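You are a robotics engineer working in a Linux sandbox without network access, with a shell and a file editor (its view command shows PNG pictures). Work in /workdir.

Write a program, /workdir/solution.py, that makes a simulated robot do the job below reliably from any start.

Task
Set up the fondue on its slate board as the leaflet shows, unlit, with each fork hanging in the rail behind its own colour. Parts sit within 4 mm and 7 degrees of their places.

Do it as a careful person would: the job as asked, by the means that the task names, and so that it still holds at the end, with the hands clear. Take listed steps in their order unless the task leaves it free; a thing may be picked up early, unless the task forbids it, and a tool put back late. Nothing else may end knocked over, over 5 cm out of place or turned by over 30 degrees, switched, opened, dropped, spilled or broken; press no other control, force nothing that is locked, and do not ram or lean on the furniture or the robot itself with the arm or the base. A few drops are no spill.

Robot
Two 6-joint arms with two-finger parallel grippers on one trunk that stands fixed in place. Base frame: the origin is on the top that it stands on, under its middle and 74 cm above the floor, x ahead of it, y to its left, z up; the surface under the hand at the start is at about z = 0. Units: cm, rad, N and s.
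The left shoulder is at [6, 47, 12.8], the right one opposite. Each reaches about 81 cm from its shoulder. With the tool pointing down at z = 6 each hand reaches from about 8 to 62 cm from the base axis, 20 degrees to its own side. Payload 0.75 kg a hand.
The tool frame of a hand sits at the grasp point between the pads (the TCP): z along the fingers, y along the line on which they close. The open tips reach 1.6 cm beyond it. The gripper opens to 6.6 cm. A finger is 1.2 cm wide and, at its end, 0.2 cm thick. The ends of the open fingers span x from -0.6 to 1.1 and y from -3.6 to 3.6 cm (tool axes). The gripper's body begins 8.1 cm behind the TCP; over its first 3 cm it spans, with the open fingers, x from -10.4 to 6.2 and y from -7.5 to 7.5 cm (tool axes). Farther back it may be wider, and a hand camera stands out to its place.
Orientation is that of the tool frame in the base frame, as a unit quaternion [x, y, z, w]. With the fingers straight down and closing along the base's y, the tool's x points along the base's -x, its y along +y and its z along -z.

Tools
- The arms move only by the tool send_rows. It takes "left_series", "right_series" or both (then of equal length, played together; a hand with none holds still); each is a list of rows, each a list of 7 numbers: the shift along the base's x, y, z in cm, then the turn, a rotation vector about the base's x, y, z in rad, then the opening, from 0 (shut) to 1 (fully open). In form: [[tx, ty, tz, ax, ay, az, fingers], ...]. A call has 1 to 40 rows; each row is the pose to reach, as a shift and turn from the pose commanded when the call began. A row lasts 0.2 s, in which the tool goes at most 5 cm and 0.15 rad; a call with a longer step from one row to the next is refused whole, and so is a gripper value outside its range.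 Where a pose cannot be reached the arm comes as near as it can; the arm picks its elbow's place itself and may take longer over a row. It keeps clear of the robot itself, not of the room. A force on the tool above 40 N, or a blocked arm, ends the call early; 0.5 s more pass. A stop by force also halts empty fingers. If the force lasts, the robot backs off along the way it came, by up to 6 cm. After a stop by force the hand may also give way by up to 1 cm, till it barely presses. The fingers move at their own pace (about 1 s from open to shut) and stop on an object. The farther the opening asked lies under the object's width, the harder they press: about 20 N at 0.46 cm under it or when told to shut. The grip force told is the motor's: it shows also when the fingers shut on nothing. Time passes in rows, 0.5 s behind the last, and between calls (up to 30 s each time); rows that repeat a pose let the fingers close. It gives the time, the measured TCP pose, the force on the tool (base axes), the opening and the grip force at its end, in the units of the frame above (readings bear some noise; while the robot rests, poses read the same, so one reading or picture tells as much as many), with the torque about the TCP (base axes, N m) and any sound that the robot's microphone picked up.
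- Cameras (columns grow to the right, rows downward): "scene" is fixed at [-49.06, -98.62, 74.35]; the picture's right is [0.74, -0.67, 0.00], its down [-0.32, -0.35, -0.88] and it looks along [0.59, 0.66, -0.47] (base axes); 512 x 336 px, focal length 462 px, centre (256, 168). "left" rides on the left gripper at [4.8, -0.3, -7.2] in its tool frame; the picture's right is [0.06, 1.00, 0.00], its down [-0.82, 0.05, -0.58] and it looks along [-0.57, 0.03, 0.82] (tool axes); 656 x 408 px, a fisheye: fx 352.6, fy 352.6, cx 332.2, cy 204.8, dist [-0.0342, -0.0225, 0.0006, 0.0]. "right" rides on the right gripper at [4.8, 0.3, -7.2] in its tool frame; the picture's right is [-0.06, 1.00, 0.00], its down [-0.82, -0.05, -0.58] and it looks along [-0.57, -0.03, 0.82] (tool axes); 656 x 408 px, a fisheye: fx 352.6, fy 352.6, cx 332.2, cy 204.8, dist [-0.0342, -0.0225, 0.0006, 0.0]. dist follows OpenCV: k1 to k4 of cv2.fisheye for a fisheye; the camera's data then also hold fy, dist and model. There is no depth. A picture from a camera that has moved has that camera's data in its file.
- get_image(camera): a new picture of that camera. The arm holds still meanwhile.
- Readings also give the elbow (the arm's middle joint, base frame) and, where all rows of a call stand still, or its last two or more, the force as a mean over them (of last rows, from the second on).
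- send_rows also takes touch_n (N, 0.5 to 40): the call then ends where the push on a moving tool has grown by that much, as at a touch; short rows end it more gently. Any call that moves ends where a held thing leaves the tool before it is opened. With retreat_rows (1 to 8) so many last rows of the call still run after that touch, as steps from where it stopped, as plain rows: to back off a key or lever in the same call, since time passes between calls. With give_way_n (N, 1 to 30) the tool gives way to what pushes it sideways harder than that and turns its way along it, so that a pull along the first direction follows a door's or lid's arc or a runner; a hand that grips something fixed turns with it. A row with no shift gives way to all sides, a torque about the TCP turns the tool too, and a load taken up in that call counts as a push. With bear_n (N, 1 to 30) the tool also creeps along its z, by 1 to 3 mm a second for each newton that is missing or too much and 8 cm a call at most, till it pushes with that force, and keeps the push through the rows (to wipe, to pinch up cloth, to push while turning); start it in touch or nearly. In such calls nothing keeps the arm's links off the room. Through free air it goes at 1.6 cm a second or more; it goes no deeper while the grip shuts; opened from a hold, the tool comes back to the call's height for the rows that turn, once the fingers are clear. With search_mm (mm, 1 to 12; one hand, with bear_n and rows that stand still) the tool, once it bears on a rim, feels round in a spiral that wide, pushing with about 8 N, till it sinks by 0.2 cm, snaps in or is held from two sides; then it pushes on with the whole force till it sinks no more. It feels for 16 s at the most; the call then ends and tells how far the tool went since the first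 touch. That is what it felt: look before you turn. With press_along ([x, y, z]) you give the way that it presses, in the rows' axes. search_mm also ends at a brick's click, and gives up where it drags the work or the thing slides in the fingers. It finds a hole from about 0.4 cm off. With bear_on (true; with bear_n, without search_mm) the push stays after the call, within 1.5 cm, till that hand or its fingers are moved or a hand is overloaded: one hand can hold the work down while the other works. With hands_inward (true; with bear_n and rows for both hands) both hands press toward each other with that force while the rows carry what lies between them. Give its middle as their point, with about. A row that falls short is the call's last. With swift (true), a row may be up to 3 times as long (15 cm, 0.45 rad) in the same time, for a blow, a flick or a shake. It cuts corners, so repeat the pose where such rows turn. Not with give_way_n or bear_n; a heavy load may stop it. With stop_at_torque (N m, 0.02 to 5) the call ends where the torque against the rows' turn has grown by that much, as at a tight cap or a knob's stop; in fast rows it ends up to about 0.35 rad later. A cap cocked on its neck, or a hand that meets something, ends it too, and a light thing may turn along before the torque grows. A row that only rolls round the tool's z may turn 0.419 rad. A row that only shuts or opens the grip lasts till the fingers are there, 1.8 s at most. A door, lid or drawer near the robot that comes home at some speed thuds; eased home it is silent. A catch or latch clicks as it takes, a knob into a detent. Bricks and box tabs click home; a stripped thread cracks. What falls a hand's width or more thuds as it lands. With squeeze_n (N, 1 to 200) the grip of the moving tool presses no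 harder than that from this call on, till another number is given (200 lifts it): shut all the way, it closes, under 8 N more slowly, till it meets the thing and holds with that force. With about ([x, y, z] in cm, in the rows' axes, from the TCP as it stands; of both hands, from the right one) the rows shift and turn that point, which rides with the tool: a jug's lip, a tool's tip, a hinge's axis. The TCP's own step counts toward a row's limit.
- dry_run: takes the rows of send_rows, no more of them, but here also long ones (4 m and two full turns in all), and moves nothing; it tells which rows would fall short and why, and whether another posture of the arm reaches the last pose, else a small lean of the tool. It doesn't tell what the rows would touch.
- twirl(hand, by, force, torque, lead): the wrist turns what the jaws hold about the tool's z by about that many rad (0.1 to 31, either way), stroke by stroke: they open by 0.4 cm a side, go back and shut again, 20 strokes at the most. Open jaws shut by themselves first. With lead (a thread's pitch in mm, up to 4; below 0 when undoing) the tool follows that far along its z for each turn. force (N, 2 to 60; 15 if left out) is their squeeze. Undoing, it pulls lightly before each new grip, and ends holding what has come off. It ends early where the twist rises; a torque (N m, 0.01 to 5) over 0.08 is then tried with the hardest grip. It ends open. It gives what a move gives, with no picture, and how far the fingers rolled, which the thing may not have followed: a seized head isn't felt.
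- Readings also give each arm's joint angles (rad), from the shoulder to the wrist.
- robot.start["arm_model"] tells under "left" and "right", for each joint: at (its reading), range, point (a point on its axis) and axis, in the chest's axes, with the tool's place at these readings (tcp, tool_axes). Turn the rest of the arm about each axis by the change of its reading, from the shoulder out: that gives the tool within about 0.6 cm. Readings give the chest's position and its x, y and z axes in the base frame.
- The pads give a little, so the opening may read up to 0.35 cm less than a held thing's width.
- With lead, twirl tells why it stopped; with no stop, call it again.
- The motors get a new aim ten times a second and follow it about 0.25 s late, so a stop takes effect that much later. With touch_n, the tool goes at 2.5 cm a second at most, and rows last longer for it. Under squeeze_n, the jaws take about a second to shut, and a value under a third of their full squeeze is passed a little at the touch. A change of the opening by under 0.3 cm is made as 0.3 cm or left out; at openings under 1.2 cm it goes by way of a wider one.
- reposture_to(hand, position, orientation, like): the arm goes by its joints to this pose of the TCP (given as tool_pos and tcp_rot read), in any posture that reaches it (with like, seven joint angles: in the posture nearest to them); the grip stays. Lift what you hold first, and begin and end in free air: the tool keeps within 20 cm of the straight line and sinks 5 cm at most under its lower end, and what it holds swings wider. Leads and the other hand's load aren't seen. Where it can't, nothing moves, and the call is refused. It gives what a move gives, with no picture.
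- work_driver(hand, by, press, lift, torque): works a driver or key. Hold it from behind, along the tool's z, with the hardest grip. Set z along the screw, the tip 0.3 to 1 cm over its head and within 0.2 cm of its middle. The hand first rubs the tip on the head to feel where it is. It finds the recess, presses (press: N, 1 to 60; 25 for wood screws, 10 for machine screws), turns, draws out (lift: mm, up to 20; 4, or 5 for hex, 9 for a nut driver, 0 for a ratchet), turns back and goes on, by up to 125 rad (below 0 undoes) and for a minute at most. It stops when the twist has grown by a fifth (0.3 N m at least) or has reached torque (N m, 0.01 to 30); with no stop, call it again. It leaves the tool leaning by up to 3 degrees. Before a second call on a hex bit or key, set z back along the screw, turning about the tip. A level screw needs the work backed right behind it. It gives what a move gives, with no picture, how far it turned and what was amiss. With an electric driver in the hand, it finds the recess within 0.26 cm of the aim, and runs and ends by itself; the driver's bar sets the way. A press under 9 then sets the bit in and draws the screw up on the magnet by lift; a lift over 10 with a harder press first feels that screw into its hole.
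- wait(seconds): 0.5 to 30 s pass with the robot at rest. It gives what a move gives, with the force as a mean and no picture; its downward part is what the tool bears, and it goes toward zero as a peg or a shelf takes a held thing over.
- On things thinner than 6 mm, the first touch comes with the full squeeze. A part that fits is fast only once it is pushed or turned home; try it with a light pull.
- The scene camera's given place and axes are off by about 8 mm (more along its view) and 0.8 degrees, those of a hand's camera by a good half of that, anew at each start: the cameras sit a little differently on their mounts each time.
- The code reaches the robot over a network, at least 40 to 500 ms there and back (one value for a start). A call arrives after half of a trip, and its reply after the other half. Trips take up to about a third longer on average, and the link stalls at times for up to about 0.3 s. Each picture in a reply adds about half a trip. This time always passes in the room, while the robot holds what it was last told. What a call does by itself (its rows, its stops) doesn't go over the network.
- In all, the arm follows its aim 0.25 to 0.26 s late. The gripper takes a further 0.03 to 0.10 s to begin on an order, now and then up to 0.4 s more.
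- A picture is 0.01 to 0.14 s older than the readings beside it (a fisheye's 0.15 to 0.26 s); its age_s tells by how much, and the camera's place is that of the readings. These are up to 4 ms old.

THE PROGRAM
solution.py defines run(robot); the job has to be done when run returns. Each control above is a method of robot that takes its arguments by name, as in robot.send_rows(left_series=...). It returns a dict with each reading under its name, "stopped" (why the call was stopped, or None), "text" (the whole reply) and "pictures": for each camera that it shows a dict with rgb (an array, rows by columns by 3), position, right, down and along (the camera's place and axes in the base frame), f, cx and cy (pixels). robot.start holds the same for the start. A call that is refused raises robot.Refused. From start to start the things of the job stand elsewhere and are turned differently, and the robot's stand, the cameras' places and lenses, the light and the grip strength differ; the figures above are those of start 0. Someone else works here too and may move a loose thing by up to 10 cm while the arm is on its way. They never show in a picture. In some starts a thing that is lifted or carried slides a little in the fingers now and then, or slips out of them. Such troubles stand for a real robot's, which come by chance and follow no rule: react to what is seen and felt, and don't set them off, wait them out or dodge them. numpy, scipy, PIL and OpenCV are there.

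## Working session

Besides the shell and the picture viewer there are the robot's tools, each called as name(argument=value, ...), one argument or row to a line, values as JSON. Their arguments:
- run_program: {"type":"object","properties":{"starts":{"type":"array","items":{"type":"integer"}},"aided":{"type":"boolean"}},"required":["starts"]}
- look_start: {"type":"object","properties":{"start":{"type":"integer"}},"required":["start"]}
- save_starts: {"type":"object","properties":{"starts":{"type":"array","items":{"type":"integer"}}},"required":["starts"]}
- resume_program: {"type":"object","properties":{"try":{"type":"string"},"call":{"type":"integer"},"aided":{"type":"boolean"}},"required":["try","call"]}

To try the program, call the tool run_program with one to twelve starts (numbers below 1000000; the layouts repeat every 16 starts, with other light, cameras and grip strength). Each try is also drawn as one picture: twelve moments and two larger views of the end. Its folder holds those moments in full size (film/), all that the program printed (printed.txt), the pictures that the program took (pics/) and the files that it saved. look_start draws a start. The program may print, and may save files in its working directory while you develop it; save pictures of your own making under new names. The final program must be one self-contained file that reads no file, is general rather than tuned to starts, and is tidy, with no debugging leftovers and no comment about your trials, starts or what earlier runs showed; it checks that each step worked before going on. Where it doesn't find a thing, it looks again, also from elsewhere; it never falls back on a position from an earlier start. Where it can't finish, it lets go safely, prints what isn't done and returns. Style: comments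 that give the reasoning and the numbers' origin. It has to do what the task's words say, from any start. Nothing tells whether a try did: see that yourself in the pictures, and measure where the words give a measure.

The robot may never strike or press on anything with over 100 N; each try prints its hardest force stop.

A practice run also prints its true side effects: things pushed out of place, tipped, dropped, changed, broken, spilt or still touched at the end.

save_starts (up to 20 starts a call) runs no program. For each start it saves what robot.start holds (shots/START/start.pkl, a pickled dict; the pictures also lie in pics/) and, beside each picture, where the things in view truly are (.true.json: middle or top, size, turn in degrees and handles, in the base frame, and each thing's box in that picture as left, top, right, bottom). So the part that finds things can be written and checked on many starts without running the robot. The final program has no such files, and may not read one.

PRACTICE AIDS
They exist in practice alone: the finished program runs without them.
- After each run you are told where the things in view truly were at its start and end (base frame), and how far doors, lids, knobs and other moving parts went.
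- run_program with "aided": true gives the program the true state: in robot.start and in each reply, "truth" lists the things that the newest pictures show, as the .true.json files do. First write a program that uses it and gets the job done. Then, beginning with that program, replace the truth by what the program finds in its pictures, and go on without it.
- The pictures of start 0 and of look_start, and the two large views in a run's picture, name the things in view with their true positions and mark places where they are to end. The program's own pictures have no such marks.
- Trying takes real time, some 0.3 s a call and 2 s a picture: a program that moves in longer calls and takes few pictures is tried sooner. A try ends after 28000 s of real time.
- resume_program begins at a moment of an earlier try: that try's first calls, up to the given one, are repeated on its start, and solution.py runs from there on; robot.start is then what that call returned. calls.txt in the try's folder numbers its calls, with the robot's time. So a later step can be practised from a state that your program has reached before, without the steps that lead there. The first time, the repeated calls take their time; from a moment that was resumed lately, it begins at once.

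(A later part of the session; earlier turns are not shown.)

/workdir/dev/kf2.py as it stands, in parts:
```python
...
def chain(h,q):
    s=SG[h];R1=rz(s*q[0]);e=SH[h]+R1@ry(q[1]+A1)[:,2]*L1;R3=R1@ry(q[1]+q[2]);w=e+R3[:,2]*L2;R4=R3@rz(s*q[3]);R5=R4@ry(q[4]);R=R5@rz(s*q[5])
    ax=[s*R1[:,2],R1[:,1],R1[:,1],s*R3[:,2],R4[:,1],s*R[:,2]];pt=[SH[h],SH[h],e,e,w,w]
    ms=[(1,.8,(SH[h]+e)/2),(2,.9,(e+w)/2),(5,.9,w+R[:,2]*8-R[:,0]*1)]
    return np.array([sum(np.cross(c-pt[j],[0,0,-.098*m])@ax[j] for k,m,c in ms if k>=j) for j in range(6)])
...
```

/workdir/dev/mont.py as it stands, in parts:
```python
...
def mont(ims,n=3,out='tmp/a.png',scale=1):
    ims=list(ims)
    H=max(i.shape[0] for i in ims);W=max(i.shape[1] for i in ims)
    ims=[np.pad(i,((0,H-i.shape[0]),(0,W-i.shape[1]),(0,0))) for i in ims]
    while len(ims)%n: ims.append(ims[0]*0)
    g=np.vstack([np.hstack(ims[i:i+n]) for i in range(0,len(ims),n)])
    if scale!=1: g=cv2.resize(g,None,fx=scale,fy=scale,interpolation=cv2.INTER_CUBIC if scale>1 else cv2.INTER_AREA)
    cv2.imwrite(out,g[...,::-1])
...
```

View /workdir/tmp/a.png

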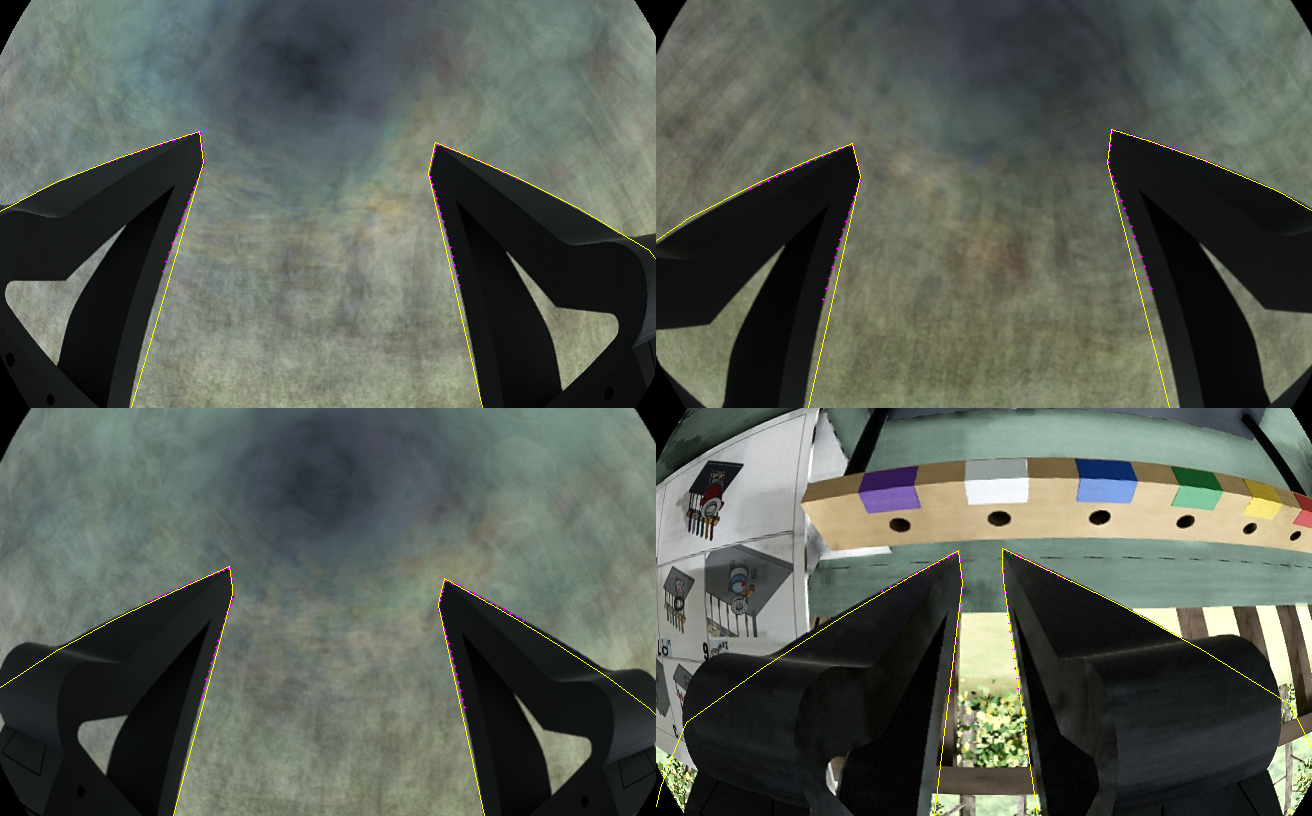

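```bash
cd /workdir; mkdir -p src; cat > src/10_geometry.py <<'E'
"""Set up the fondue on its slate board, in the order that the leaflet shows.

The leaflet's steps: the six forks into the rail, the burner holder into the ring, the fuel tin
into the holder, the flame regulator onto the tin (handle to the front), the stand into the three
sockets, the pot onto the stand (lugs along the rail), the splash guard onto the pot.

The seats leave about 1 mm of play, while the arms' readings are off by degrees. So the program
first calibrates both arms on the board, then finds every part by fitting its outline to pictures,
measures it once more in the hand, and steers it home in small steps against the joints' friction.

Units are cm and rad. A pose is a 4 x 4 matrix. "World" is the base frame with the table at z = 0.
"""
import itertools

import cv2
import numpy as np
from scipy.optimize import least_squares
from scipy.spatial.transform import Rotation

PI = np.pi
UP = np.array([0.0, 0.0, 1.0])


class Trouble(Exception):
    """A step did not work; the caller looks again and tries anew."""


# ---------------------------------------------------------------------------------------------
# Poses
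# ---------------------------------------------------------------------------------------------

def unit(v):
    v = np.asarray(v, float)
    return v / (np.linalg.norm(v, axis=-1, keepdims=True) + 1e-12)


def wrap(angle, period=2 * PI):
    return (angle + period / 2) % period - period / 2


def shift(x=0.0, y=0.0, z=0.0):
    """A pure translation; arrays give a stack of poses."""
    pose = np.zeros(np.broadcast(x, y, z).shape + (4, 4)) + np.eye(4)
    pose[..., 0, 3], pose[..., 1, 3], pose[..., 2, 3] = x, y, z
    return pose


def turn(axis, angle):
    """A turn about the axis "x", "y" or "z"; an array of angles gives a stack of poses."""
    i, j = {"x": (1, 2), "y": (2, 0), "z": (0, 1)}[axis]
    pose = np.zeros(np.shape(angle) + (4, 4)) + np.eye(4)
    pose[..., i, i] = pose[..., j, j] = np.cos(angle)
    pose[..., j, i] = np.sin(angle)
    pose[..., i, j] = -np.sin(angle)
    return pose


def to_pose(step):
    """The pose of a rotation vector and a shift (six numbers, or a stack of them)."""
    step = np.array(step, float)
    pose = shift(step[..., 3], step[..., 4], step[..., 5])
    pose[..., :3, :3] = Rotation.from_rotvec(step[..., :3]).as_matrix()
    return pose


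def to_step(pose):
    return np.concatenate([Rotation.from_matrix(pose[..., :3, :3]).as_rotvec(), pose[..., :3, 3]], -1)


def inv(pose):
    return np.linalg.inv(pose)


def apply(pose, points):
    """Points (n x 3) carried by a pose, or by each of a stack of poses."""
    return np.asarray(points, float) @ np.swapaxes(pose[..., :3, :3], -1, -2) + pose[..., None, :3, 3]


def point(pose, p):
    return pose[..., :3, :3] @ np.asarray(p, float) + pose[..., :3, 3]


def heading(pose):
    return np.arctan2(pose[..., 1, 0], pose[..., 0, 0])


def lean(pose):
    return np.arccos(np.clip(pose[..., 2, 2], -1, 1))


def upright(pose):
    return shift(*pose[:3, 3]) @ turn("z", heading(pose))


def grid(*axes):
    return np.stack(np.meshgrid(*axes, indexing="ij"), -1).reshape(-1, len(axes))


def span(half, step):
    """Evenly spaced values from -half to half that include 0."""
    n = int(half / step + 0.5)
    return np.arange(-n, n + 1) * step


def aimed(azimuth, tilt):
    """A tool that points down, leaning by tilt toward azimuth; it closes across that direction
    and has its camera on the rear (lower) side."""
    return turn("z", azimuth) @ turn("y", PI - np.asarray(tilt))


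# ---------------------------------------------------------------------------------------------
# Kinematics. The lengths are those between the joint axes of robot.start["arm_model"].
# ---------------------------------------------------------------------------------------------

UPPER_ARM, FOREARM, HAND = 30.585, 30.0, 19.97
ELBOW_CRANK = 0.196  # the elbow sits this far ahead of the shoulder's reading

# The model's ranges less a reserve for fine corrections. The elbow is also kept 0.25 rad from
# straight and the wrist 0.2 rad, where small steps of the tool would ask for large ones of a joint.
JOINT_LOW = np.array([-2.9, -1.7, ELBOW_CRANK + 0.25, -2.9, 0.2, -2.9])
JOINT_HIGH = np.array([2.9, 1.16, 3.0, 2.9, 2.1, 2.9])


class Chain:
    """One arm's joints. The left arm mirrors the right in the sense of its three rolling joints."""

    def __init__(self, shoulder, sense, zero):
        self.shoulder, self.sense, self.zero = shoulder, sense, zero

    def frames(self, q):
        """Poses at the elbow, the wrist and the TCP, for one set of readings or a stack."""
        q = np.moveaxis(q + self.zero, -1, 0)
        elbow = (shift(*self.shoulder) @ turn("z", self.sense * q[0]) @ turn("y", q[1] + ELBOW_CRANK)
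                 @ shift(z=UPPER_ARM))
        wrist = elbow @ turn("y", q[2] - ELBOW_CRANK) @ shift(z=FOREARM)
        tool = (wrist @ turn("z", self.sense * q[3]) @ turn("y", q[4]) @ turn("z", self.sense * q[5])
                @ shift(z=HAND))
        return elbow, wrist, tool

    def tool(self, q):
        return self.frames(q)[2]

    def joints(self, pose):
        """The readings that give a pose, elbow up; out of reach the elbow comes out straight."""
        x, y, z = np.moveaxis(point(pose, (0, 0, -HAND)) - self.shoulder, -1, 0)
        pan = np.arctan2(y, x)
        cos = np.clip((x * x + y * y + z * z - UPPER_ARM ** 2 - FOREARM ** 2) / (2 * UPPER_ARM * FOREARM), -1, 1)
        bend = np.arccos(cos)
        lift = np.arctan2(np.hypot(x, y), z) - np.arctan2(FOREARM * np.sin(bend), UPPER_ARM + FOREARM * cos)
        m = turn("y", -lift - bend) @ turn("z", -pan) @ pose
        q = [self.sense * pan, lift - ELBOW_CRANK, bend + ELBOW_CRANK,
             self.sense * np.arctan2(m[..., 1, 2], m[..., 0, 2]), lean(m),
             self.sense * np.arctan2(m[..., 2, 1], -m[..., 2, 0])]
        return np.stack(q, -1) - self.zero


def joint_room(q):
    """How far the tightest joint is from its limit; below 0 the posture is out of bounds."""
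    return np.minimum(q - JOINT_LOW, JOINT_HIGH - q).min(-1)


# ---------------------------------------------------------------------------------------------
# Solids, for keeping clear. Moving things are sets of balls: rows of x, y, z, radius.
# ---------------------------------------------------------------------------------------------

class Solid:
    """A box between two corners, or (with inner and outer radius) a tube about the z axis."""

    def __init__(self, low, high, radii=None, pose=np.eye(4)):
        self.low, self.high, self.radii, self.pose = np.array(low, float), np.array(high, float), radii, pose

    def at(self, pose):
        return Solid(self.low, self.high, self.radii, pose @ self.pose)

    def distance(self, points):
        p = (points - self.pose[:3, 3]) @ self.pose[:3, :3]
        out = np.maximum(self.low - p, p - self.high)
        if self.radii:
            r = np.hypot(p[..., 0], p[..., 1])
            out = np.stack([np.maximum(self.radii[0] - r, r - self.radii[1]), out[..., 2]], -1)
        return np.linalg.norm(np.maximum(out, 0), axis=-1) + np.minimum(out.max(-1), 0)


def tube(outer, bottom, top, inner=-99.0, x=0.0, y=0.0):
    return Solid((0, 0, bottom), (0, 0, top), (inner, outer), shift(x, y))


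def carry(pose, balls):
    centres = apply(pose, balls[:, :3])
    return np.concatenate([centres, np.broadcast_to(balls[:, 3:], centres.shape[:-1] + (1,))], -1)


def ring_of_balls(radius, z, size, count=12):
    a = np.arange(count) * 2 * PI / count
    return np.c_[radius * np.cos(a), radius * np.sin(a), np.full(count, z), np.full(count, size)]


def gap(balls, solids):
    """The least distance between a set of balls (or each set of a stack) and the solids."""
    least = np.full(balls.shape[:-2], 99.0)
    for solid in solids:
        least = np.minimum(least, (solid.distance(balls[..., :3]) - balls[..., 3]).min(-1))
    return least


def gap_between(balls, others):
    apart = np.linalg.norm(balls[..., :, None, :3] - others[..., None, :, :3], axis=-1)
    return (apart - balls[..., :, None, 3] - others[..., None, :, 3]).min((-1, -2))


E
cat > src/20_vision.py <<'E'
# ---------------------------------------------------------------------------------------------
# Pictures, and fitting outlines to them
#
# An outline is an array with one row per sample: its place (3), its direction (3), the contrast
# expected across it (3) and a weight. Seen from the eye, the thing lies to the left of the
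# direction. A contrast is a difference of log colours, inside less outside, so exposure and
# colour cast drop out; all zeros stand for "any edge", as on steel, which mirrors the room.
# ---------------------------------------------------------------------------------------------

BLACK_LEVEL = 12.0  # added before taking logs, so that grain in the dark does not count as edges
LENS_RIM = 350      # px from the centre; beyond it the fisheye's corners are black


class View:
    """A hand camera's picture, with the pose that it was taken from."""

    def __init__(self, picture, arm):
        self.rgb = picture["rgb"].astype(np.float32)
        self.focal = np.array([picture["f"], picture["fy"]])
        self.centre = np.array([picture["cx"], picture["cy"]])
        self.dist = picture["dist"]
        self.arm, self.q, self.opening = arm, arm.q, arm.opening
        self.other_arm = arm.other.balls(arm.other.q, loaded=False)
        self.place(arm.camera(self.q))

    def place(self, pose):
        """Set the camera's pose, and note for each pixel how far it sees before a hand is in the way."""
        self.pose, self.eye = pose, pose[:3, 3]
        self.free = np.zeros(self.rgb.shape[:2], np.float32)
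        cv2.circle(self.free, tuple(int(c) for c in self.centre), LENS_RIM, 999.0, -1)
        balls = carry(inv(pose), self.other_arm)
        ranges = np.linalg.norm(balls[:, :3], axis=1)
        for i in np.argsort(-ranges):
            if balls[i, 2] > 0:
                u, v = self.lens(balls[i, :3])
                cv2.circle(self.free, (int(u), int(v)), int(self.focal[0] * balls[i, 3] / ranges[i]), ranges[i], -1)
        for side in (1, -1):
            corners = apply(inv(self.arm.mount), (FINGER_HULL + (0, self.opening / 2, 0)) * (1, side, 1))
            between = np.linspace(corners[:, None], corners[None], 5).reshape(-1, 3)
            hull = cv2.convexHull(self.lens(between).astype(np.int32))
            cv2.fillPoly(self.free, [hull], 0.0)
            cv2.polylines(self.free, [hull], True, 0.0, 9)

    def bulge(self, angle):
        a = angle * angle
        return 1 + a * (self.dist[0] + a * (self.dist[1] + a * (self.dist[2] + a * self.dist[3])))

    def lens(self, p):
        """Pixels of points in the camera's frame (OpenCV's fisheye model)."""
        r = np.hypot(p[..., 0], p[..., 1]) + 1e-12
        angle = np.minimum(np.arctan2(r, p[..., 2]), 1.5)
        return self.centre + self.focal * p[..., :2] * (angle * self.bulge(angle) / r)[..., None]

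    def pixels(self, points):
        return self.lens((points - self.eye) @ self.pose[:3, :3])

    def sees(self, points, pixels=None, border=3):
        pixels = self.pixels(points) if pixels is None else pixels
        limit = np.array(self.free.shape[::-1]) - 1 - border
        u, v = np.moveaxis(np.clip(pixels, 0, limit).astype(int), -1, 0)
        inside = ((pixels > border) & (pixels < limit)).all(-1)
        return inside & (self.free[v, u] > np.linalg.norm(points - self.eye, axis=-1))

    def colours(self, points):
        """Log colours at a two-dimensional array of points, and which of them are in sight."""
        pixels = self.pixels(points).astype(np.float32)
        rgb = cv2.remap(self.rgb, pixels[..., 0], pixels[..., 1], cv2.INTER_LINEAR, borderMode=cv2.BORDER_REPLICATE)
        return np.log(rgb + BLACK_LEVEL), self.sees(points, pixels)

    def trace(self, outline, pose):
        """An outline's pixels, outward normals and visibility, at a pose or a stack of poses."""
        points = apply(pose, outline[:, :3])
        pixels = self.pixels(points)
        along = unit(self.pixels(apply(pose, outline[:, :3] + 0.01 * outline[:, 3:6])) - pixels)
        return pixels, along[..., ::-1] * (-1, 1), self.sees(points, pixels)

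    def edges_near(self, pixels, normals, contrast, reach):
        """The four best edges along each normal: their offsets (px) and strengths (0 to 1)."""
        steps = span(reach + 2, 0.5)
        profile = 0
        for aside in (-0.8, 0.0, 0.8):
            at = pixels[:, None] + normals[:, None] * steps[:, None] + aside * normals[:, None, ::-1] * (1, -1)
            at = at.astype(np.float32)
            profile = profile + cv2.remap(self.rgb, at[..., 0], at[..., 1], cv2.INTER_LINEAR,
                                          borderMode=cv2.BORDER_REPLICATE) / 3
        profile = cv2.GaussianBlur(profile, (5, 1), 0.9)
        # Dividing by the local level works like a log, but does not pull the edge to its dark side.
        drop = (profile[:, :-4] - profile[:, 4:]) / (cv2.blur(profile, (21, 1))[:, 2:-2] + BLACK_LEVEL)
        reply = edge_reply(drop, contrast[:, None])
        a, b, c = reply[:, :-2], reply[:, 1:-1], reply[:, 2:]
        peaks = np.where((b > a) & (b >= c), b, 0)
        offsets = steps[3:-3] + 0.5 * np.clip((a - c) / (2 * (a - 2 * b + c) - 1e-9), -0.5, 0.5)
        best = np.argsort(-peaks, 1)[:, :4]
        peaks = np.take_along_axis(peaks, best, 1)
        return np.take_along_axis(offsets, best, 1), peaks ** 2 / (peaks ** 2 + 1)


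def edge_reply(drop, contrast):
    """How well a drop of log colour matches the expected contrast; 1 is a faint but sure edge."""
    size = np.linalg.norm(contrast, axis=-1)
    whole = np.linalg.norm(drop, axis=-1) + 1e-6
    matching = np.maximum((drop * unit(contrast)).sum(-1), 0) ** 2 / whole
    return np.where(size > 0, matching / np.clip(0.3 * size, 0.05, 0.35), whole / 0.25)


def slopes(log_colours, blur):
    """Both gradients of a picture, scaled so that a sharp step gives its own height."""
    soft = cv2.GaussianBlur(log_colours, (0, 0), blur)
    return np.stack([cv2.Sobel(soft, -1, 1, 0), cv2.Sobel(soft, -1, 0, 1)], -2) * np.float32(2.5 * blur / 8)


def best_of(shape, poses, views, blur=2.0):
    """Of a stack of poses, the one whose outline lies best on the pictures' edges.
    The poses must be so much alike that the same edges face the eye."""
    score = np.zeros(len(poses))
    for view in views:
        outline = shape(point(inv(poses[len(poses) // 2]), view.eye))
        outline = outline[::1 + len(outline) // 130]
        field = slopes(np.log(view.rgb + BLACK_LEVEL), blur)
        for i in range(0, len(poses), 1000):
            pixels, normals, seen = view.trace(outline, poses[i:i + 1000])
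            u, v = np.moveaxis((pixels * seen[..., None] + 0.5).astype(int), -1, 0)
            reply = edge_reply(-(field[v, u] * normals[..., None]).sum(-2), outline[:, 6:9])
            score[i:i + 1000] += np.where(seen, np.tanh(reply / 2), 0.25) @ outline[:, 9]
    return poses[np.argmax(score)]


class Fit:
    """Fits a shape's pose to pictures, starting from a guess.

    The doubt gives the guess's standard deviations: three turns and three shifts, in the shape's
    own axes. Every sample weighs the edges near it by their distance, ever more strictly, so
    hidden stretches and stray edges drop out. Results: pose, count (samples in sight), match
    (the share of them that lie on an edge) and information (inverse covariance from the pictures).
    """

    STAGES = ((8, 4.0, 2.0), (5, 2.0, 1.0), (3, 1.0, 0.7))  # reach, first and last tolerance (px)

    def __init__(self, shape, guess, views, doubt, start=None, stages=STAGES):
        self.pose = guess if start is None else start
        self.count, self.match, self.information = 0, 0.0, np.zeros((6, 6))
        prior = np.diag(1 / np.square(doubt))
        for reach, first, last in stages:
            rows = [r for r in (self.measure(shape, view, reach) for view in views) if r]
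            if not rows:
                self.count, self.match = 0, 0.0
                return
            slope, offsets, strength, weight = (np.concatenate(column) for column in zip(*rows))
            so_far, step = to_step(inv(guess) @ self.pose), np.zeros(6)
            for tolerance in np.geomspace(first, last, 8):
                share = strength * np.exp(-0.5 * ((offsets - (slope @ step)[:, None]) / tolerance) ** 2)
                share /= share.sum(1, keepdims=True) + 0.15
                # Neighbouring samples err alike, so about four of them count as one.
                trust = weight / (4 * tolerance ** 2)
                self.information = (slope.T * share.sum(1) * trust) @ slope
                step = np.linalg.solve(self.information + prior,
                                       slope.T @ ((share * offsets).sum(1) * trust) - prior @ so_far)
            self.pose = self.pose @ to_pose(step)
            self.count, self.match = len(share), np.average(share.sum(1) > 0.4, weights=weight)

    def measure(self, shape, view, reach):
        outline = shape(point(inv(self.pose), view.eye))
        pixels, normals, seen = view.trace(outline, self.pose)
        if seen.sum() < 4:
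            return None
        outline, pixels, normals = outline[seen], pixels[seen], normals[seen]
        nudged = view.pixels(apply(self.pose @ to_pose(np.eye(6) * 1e-5), outline[:, :3]))
        slope = ((nudged - pixels) * normals).sum(-1).T / 1e-5
        return (slope, *view.edges_near(pixels, normals, outline[:, 6:9], reach), outline[:, 9])


E
cat > src/30_shapes.py <<'E'
# ---------------------------------------------------------------------------------------------
# The shapes. Sizes and colours are measured from calibrated close-up pictures of the set.
# A shape is a function that gives the outline seen from an eye (a point in the thing's frame).
# ---------------------------------------------------------------------------------------------

PAINT = {name: np.log(np.array(rgb) + BLACK_LEVEL) for name, rgb in dict(
    table=(115, 150, 130), slate=(72, 78, 98), black=(12, 13, 17), wood=(215, 185, 140),
    steel=(175, 178, 185), gel=(135, 210, 255), red=(205, 60, 65), yellow=(230, 205, 70),
    green=(65, 160, 85), blue=(55, 105, 210), white=(235, 238, 245), purple=(140, 70, 200)).items()}
ANY = np.zeros(3)
DARK = -np.ones(3)


def against(inside, outside):
    return PAINT[inside] - PAINT[outside]


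def tint(log_colour):
    return log_colour - log_colour.mean(-1, keepdims=True)


def line(a, b, count, contrast, weight=1.0):
    a, b = np.array(a, float), np.array(b, float)
    places = a + (b - a) * (np.arange(count)[:, None] + 0.5) / count
    return np.hstack([places, np.tile([*unit(b - a), *contrast, weight], (count, 1))])


def arc(radius, z, count, contrast, x=0.0, y=0.0, start=0.0, end=2 * PI, weight=1.0):
    a = start + (end - start) * (np.arange(count) + 0.5) / count
    rows = np.tile([x, y, z, 0.0, 0.0, 0.0, *contrast, weight], (count, 1))
    rows[:, [0, 1, 3, 4]] += np.stack([radius * np.cos(a), radius * np.sin(a), -np.sin(a), np.cos(a)], 1)
    return rows


def grazing(eye, radius, x=0.0, y=0.0):
    """The two bearings at which sight lines graze an upright cylinder."""
    toward = np.arctan2(eye[1] - y, eye[0] - x)
    half = np.arccos(min(radius / (np.hypot(eye[0] - x, eye[1] - y) + 1e-9), 1.0))
    return toward - half, toward + half


def drum_ends(eye, radius, bottom, top, count, contrast, x=0.0, y=0.0):
    """An upright cylinder's near foot and far top."""
    a, b = grazing(eye, radius, x, y)
    near = int(round(count * (b - a) / (2 * PI)))
    return np.vstack([arc(radius, bottom, near, contrast, x, y, a, b),
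                      arc(radius, top, count - near, contrast, x, y, b, a + 2 * PI)])


def drum_sides(eye, radius, bottom, top, count, contrast, x=0.0, y=0.0):
    a, b = grazing(eye, radius, x, y)
    left, right = ((x + radius * np.cos(c), y + radius * np.sin(c)) for c in (a, b))
    return np.vstack([line((*right, bottom), (*right, top), count, contrast, b - a > 1),
                      line((*left, top), (*left, bottom), count, contrast, b - a > 1)])


def crossing(outline, eye, z, x=0.0, y=0.0):
    """How far from (x, y) each sample's sight line passes through the height z."""
    p = outline[:, :3]
    p = p + (eye - p) * ((z - p[:, 2]) / (eye[2] - p[:, 2] + 1e-9))[:, None]
    return np.hypot(p[:, 0] - x, p[:, 1] - y)


def bore(eye, radius, bottom, top, count, contrast, x=0.0, y=0.0):
    """The edge of what shows through a round opening."""
    upper, lower = (arc(radius, z, count, contrast, x, y) for z in (top, bottom))
    return np.vstack([upper[crossing(upper, eye, bottom, x, y) < radius],
                      lower[crossing(lower, eye, top, x, y) < radius]])


def behind_box(outline, eye, low, high):
    p = outline[:, :3]
    a, b = ((np.array(corner) - p) / (eye - p + 1e-9) for corner in (low, high))
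    return np.maximum(np.minimum(a, b).max(1), 0) < np.minimum(np.maximum(a, b).min(1), 1)


def join(pieces):
    outline = np.vstack(pieces)
    return outline[outline[:, 9] > 0]


# One finger, in the tool's frame, with y counted from its gripping face.
FINGER_EDGE = np.array([(-1.13, 0.21, -2.03), (-0.14, 0.0, 1.56), (0.92, -0.02, 1.5), (1.53, 1.28, -1.47)])
FINGER_HULL = np.array([(0.92, 0, 1.5), (-0.14, 0, 1.56), (-2.1, 0.4, -5.5), (-2.2, 0.5, -8), (2.8, 1.3, -5),
                        (2.9, 1, -7), (2.3, 4.2, -4.7), (2.3, 4.2, -8), (-2, 4, -8)])


def fingers_shape(opening):
    pieces = []
    for side in (1, -1):
        corners = ((FINGER_EDGE + (0, opening / 2, 0)) * (1, side, 1))[::-side]
        pieces += [line(a, b, n, DARK) for a, b, n in zip(corners, corners[1:], (14, 6, 14))]
    return lambda eye: join(pieces)


# The board's frame: its middle on the table, x along the rail, y toward the rail.
SLATE_TOP = 1.4
BURNER_Y = -2.2
RAIL_FRONT, RAIL_BACK, RAIL_END, RAIL_UNDERSIDE, RAIL_TOP = 6.28, 9.73, 13.85, 11.37, 12.6
HOLE_Y = 8.4
COLOURS = ("red", "yellow", "green", "blue", "white", "purple")  # the rail's marks along x
HOLE_X = dict(zip(COLOURS, np.arange(-10.0, 11.0, 4.0)))
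LEGS = [(5.2 * np.cos(a), 5.2 * np.sin(a)) for a in np.radians([90, 210, 330])]  # and their sockets


def board_shape(eye):
    pieces = []
    corners = np.array([(-14.5, -10), (14.5, -10), (14.5, 10), (-14.5, 10)])
    for a, b in zip(corners, np.roll(corners, -1, 0)):
        out = unit((b - a)[::-1] * (1, -1))
        facing = (eye[:2] - a) @ out
        if facing < 0:  # the far edges are rounded off by 0.6 mm
            pieces.append(line((*a - 0.06 * out, SLATE_TOP), (*b - 0.06 * out, SLATE_TOP), 24, against("slate", "table")))
        elif facing > 0.25 * eye[2]:
            pieces.append(line((*a, SLATE_TOP), (*b, SLATE_TOP), 24, 0.5 * against("slate", "black")))
    iron = against("black", "slate")
    pieces += [drum_ends(eye, 3.42, SLATE_TOP, 1.87, 32, iron, y=BURNER_Y),
               bore(eye, 2.99, SLATE_TOP, 1.87, 32, -iron, y=BURNER_Y)]
    pieces += [drum_ends(eye, 0.82, SLATE_TOP, 2.49, 12, iron, x, y + BURNER_Y) for x, y in LEGS]
    pieces += [drum_sides(eye, 0.44, 2.0, 11.0, 10, iron, x, 8.0) for x in (-12.8, 12.8)]
    below = join(pieces)
    return join([below[~behind_box(below, eye, (-14.2, 6.0, 11.2), (14.2, 10.0, 12.8))], rail_shape(eye)])


def rail_shape(eye):
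    front, back, end, top = RAIL_FRONT, RAIL_BACK, RAIL_END, RAIL_TOP
    toward = unit(eye - (0, front, top))
    from_above, from_front = toward[2] > 0.15, toward[1] < -0.2
    wood = against("wood", "table")
    pieces = [line((end, back, top), (-end, back, top), 24, wood, from_above and eye[1] < back),
              line((end, front, top), (end, back, top), 4, wood, from_above and eye[0] < end),
              line((-end, back, top), (-end, front, top), 4, wood, from_above and eye[0] > -end)]
    for colour, x in HOLE_X.items():
        mark, a, b, rear = against(colour, "wood"), x + 1.09, x - 1.09, front + 1.215
        pieces += [arc(0.39, top, 8, against("black", "wood"), x, HOLE_Y, weight=from_above),
                   line((a, front, top), (a, rear, top), 3, mark, from_above),
                   line((a, rear, top), (b, rear, top), 4, mark, from_above),
                   line((b, rear, top), (b, front, top), 3, mark, from_above),
                   line((a, front, RAIL_UNDERSIDE), (a, front, top), 2, mark, from_front),
                   line((b, front, top), (b, front, RAIL_UNDERSIDE), 2, mark, from_front)]
    z = RAIL_UNDERSIDE if eye[1] < front else top
    pieces += [line((x - 0.8, front, z), (x + 0.8, front, z), 3, (0.5, 0.1, -0.25)) for x in span(12, 4)]
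    return join(pieces)


BOARD_SOLIDS = [Solid((-14.5, -10, 0), (14.5, 10, SLATE_TOP)),
                Solid((-RAIL_END, RAIL_FRONT, RAIL_UNDERSIDE), (RAIL_END, RAIL_BACK, RAIL_TOP)),
                tube(0.45, 0, 12, x=-12.8, y=8.0), tube(0.45, 0, 12, x=12.8, y=8.0),
                *(tube(0.8, 0, 2.5, x=x, y=y + BURNER_Y) for x, y in LEGS)]


E
cat > src/40_arm.py <<'E'
# ---------------------------------------------------------------------------------------------
# An arm: its calibration, its bulk, and how it is moved
# ---------------------------------------------------------------------------------------------

FULL_OPENING = 6.6
ROW_SHIFT, ROW_TURN = 4.0, 0.13  # per row; send_rows allows 5 cm and 0.15 rad
ROWS_PER_CALL = 20               # keeps a call's whole turn under half a circle

# The hand as balls in the tool's frame (a finger's y counts from its gripping face), from the
# task's figures and side views of the gripper: slide, camera, motor, bracket and wrist.
FINGER_BALLS = np.array([(0.1, 0.2, 1.3, 0.27), (0.7, 0.2, 1.3, 0.27), (0.0, 0.4, 0.5, 0.5), (0.75, 0.4, 0.5, 0.5),
                         (-0.1, 0.7, -0.8, 0.8), (0.8, 0.7, -0.8, 0.8), (0.3, 1.1, -2.6, 1.5), (0.3, 2.2, -5.2, 2.5)])
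PALM_BALLS = np.array([(0.3, -5.2, -8.8, 2.7), (0.3, -1.8, -8.8, 2.7), (0.3, 1.8, -8.8, 2.7), (0.3, 5.2, -8.8, 2.7),
                       (5.0, 0, -7.9, 1.7), (-1.5, 0, -12, 3.6), (1.0, 0, -16, 3.8), (0, 0, -20, 3.8),
                       (-5.5, 0, -12.5, 2.5), (-8.6, 0, -11.5, 3.0)])


def hand_balls(opening):
    finger = FINGER_BALLS + (0, opening / 2, 0, 0)
    return np.vstack([finger, finger * (1, -1, 1, 1), PALM_BALLS])


class Arm:
    # What is calibrated, with its expected size: six joint zeros (the wrist's make up the "2 to 6
    # degrees"), the shoulder's place, and the camera's turn and shift on its mount.
    ERROR_SIZES = np.array([0.025, 0.01, 0.01, 0.07, 0.05, 0.05, 0.7, 0.7, 0.2] + [0.006] * 3 + [0.6] * 3)

    def __init__(self, robot, side):
        start = robot.start
        self.robot, self.side, self.other = robot, side, None
        shoulder = np.add(start["arm_model"][side]["point"][1], start["chest position"])
        self.as_read = Chain(shoulder, 1 if side == "right" else -1, np.zeros(6))
        self.read(start)
        self.command = self.reading
        self.grip = 1.0
        self.load, self.hold = None, None  # the thing in the hand, and its pose in the tool's frame
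        picture, camera = start["pictures"][side], np.eye(4)
        camera[:3] = np.stack([picture[key] for key in ("right", "down", "along", "position")], 1)
        self.given_mount = to_pose(to_step(inv(self.reading) @ camera))
        self.set_errors(np.zeros(15))

    def set_errors(self, errors):
        self.errors = errors
        self.chain = Chain(self.as_read.shoulder + errors[6:9], self.as_read.sense, errors[:6])
        self.mount = self.given_mount @ to_pose(errors[9:])

    def read(self, reply):
        self.reading = shift(*reply[self.side + "_tool_pos"])
        self.reading[:3, :3] = Rotation.from_quat(reply[self.side + "_tcp_rot"]).as_matrix()
        self.q = self.as_read.joints(self.reading)  # finer than the joints' own 1.5 mrad steps
        self.opening = reply[self.side + "_grip_width"]
        self.force = np.array(reply[self.side + "_wrist_force"])

    @property
    def tool(self):
        """Where the tool truly is."""
        return self.chain.tool(self.q)

    @property
    def aim(self):
        """Where it would be if the joints had no friction."""
        return self.chain.tool(self.as_read.joints(self.command))

    def camera(self, q):
        return self.chain.tool(q) @ self.mount

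    def bearing(self, place):
        return np.arctan2(place[1] - self.chain.shoulder[1], place[0] - self.chain.shoulder[0])

    def balls(self, q, opening=None, loaded=True):
        """The arm's bulk: the hand's balls, then five for the forearm, four for the upper arm, and the load's."""
        elbow, wrist, tool = self.chain.frames(q)
        sets = [carry(tool, hand_balls(self.opening if opening is None else opening)),
                carry(wrist, np.array([(0, 0, -d, 3.6) for d in (6, 12, 18, 24, 30)])),
                carry(elbow, np.array([(-2, 0, -d, 4.5) for d in (6, 13, 20, 27)]))]
        if loaded and self.load:
            sets.append(carry(tool @ self.hold, self.load.balls))
        return np.concatenate(sets, -2)

    def send(self, commands):
        """Play commanded poses, one a row. Returns whether the call ran to its end."""
        for i in range(0, len(commands), ROWS_PER_CALL):
            batch = np.array(commands[i:i + ROWS_PER_CALL])
            rows = np.c_[batch[:, :3, 3] - self.command[:3, 3], to_step(batch @ inv(self.command))[:, :3],
                         np.full(len(batch), self.grip)]
            try:
                reply = self.robot.send_rows(**{self.side + "_series": rows.tolist()})
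            except self.robot.Refused as refusal:
                raise Trouble(f"a move was refused: {refusal}")
            self.read(reply)
            self.other.read(reply)
            self.command = batch[-1]
            lag = to_step(inv(self.reading) @ self.command)
            # Friction and load explain up to 3 cm and 0.1 rad. Beyond that, or after a stop, the
            # robot has set its command back to about where the tool is.
            if (reply["stopped"] or "short" in reply["text"]
                    or np.linalg.norm(lag[3:]) > 3.5 or np.linalg.norm(lag[:3]) > 0.15):
                self.command = self.reading
                return False
        return True

    def follow(self, path, pace=1.0, rest=1):
        """Go along a finely spaced path of joint readings, easing in and out."""
        poses = np.concatenate([self.command[None], self.as_read.tool(path)])
        steps = to_step(inv(poses[:-1]) @ poses[1:])
        cost = np.maximum(np.linalg.norm(steps[:, 3:], axis=1) / ROW_SHIFT, np.linalg.norm(steps[:, :3], axis=1) / ROW_TURN)
        done = np.r_[0, np.cumsum(cost + 1e-9)] / pace
        count = int(np.ceil(done[-1]))
        speeds = np.r_[0.35, 0.7, np.ones(count - 2), 0.7, 0.35] if count > 1 else np.ones(1)
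        where = np.interp(np.cumsum(speeds) / speeds.sum() * done[-1], done, np.arange(len(done)))
        index = np.minimum(where.astype(int), len(steps) - 1)
        rows = list(poses[index] @ to_pose(steps[index] * (where - index)[:, None]))
        return self.send(rows + rows[-1:] * rest)

    def straight(self, start, end):
        """Joint readings along the straight way between two true poses."""
        step = to_step(inv(start) @ end)
        count = 2 + int(max(np.linalg.norm(step[3:]), np.linalg.norm(step[:3]) * 20))
        return self.chain.joints(start @ to_pose(np.linspace(0, 1, count)[:, None] * step))

    def steer(self, aim, pace=0.4, rest=0):
        """Set a new aim, going there on a straight line."""
        path = self.straight(self.aim, aim)
        if joint_room(path[-1]) < min(-0.12, joint_room(path[0])) or np.abs(np.diff(path, axis=0)).max() > 1:
            raise Trouble(f"the {self.side} arm is at the end of its reach")
        return self.follow(path, pace, rest)

    def nudge(self, offset, pace=0.4, rest=0):
        return self.steer(shift(*offset) @ self.aim, pace, rest)

    def miss(self, goal, frame):
        """The turn and shift (world axes) that would bring a frame riding on the tool to its goal."""
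        now = self.tool @ frame
        return to_step(goal @ inv(now))[:3], goal[:3, 3] - now[:3, 3]

    def correct(self, frame, twist, offset):
        """Add a turn about that frame's origin and a shift to the aim."""
        pivot = (self.aim @ frame)[:3, 3]
        return self.steer(to_pose([*twist, *pivot + offset]) @ shift(*-pivot) @ self.aim)

    def settle(self, goal, frame, across=0.06, height=0.2, angle=0.015, tries=12):
        """Bring a frame on the tool to its goal. The joints stick up to 1 cm short of their aim, so
        what is missing is added to the aim until the readings agree. Returns whether they do."""
        for _ in range(tries):
            twist, offset = self.miss(goal, frame)
            turned, level = np.linalg.norm(twist) < angle, abs(offset[2]) < height
            if turned and level and np.linalg.norm(offset[:2]) < across:
                return True
            if not self.correct(frame, twist * (0.0 if turned else 0.7), offset * (0.85, 0.85, 0.3 if level else 0.8)):
                break
        return False

    def set_opening(self, width):
        """The fingers need about a second for their whole way, and may begin 0.5 s late."""
        self.grip = float(np.clip(width / FULL_OPENING, 0, 1))
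        self.send([self.command] * (2 + int(abs(width - self.opening) * 0.7)))

    def picture(self):
        return View(self.robot.get_image(camera=self.side)["pictures"][self.side], self)


E
python3 - <<'E'
import pickle,numpy as np,cv2,sys
sys.path.insert(0,'dev');from mont import *
mont([pickle.load(open(f'shots/{s}/start.pkl','rb'))['pictures'][c]['rgb'] for s in (2,4,8,10,12,13,15,9) for c in('left','right')],4,scale=.7)
E
```

```text
(no output)
```

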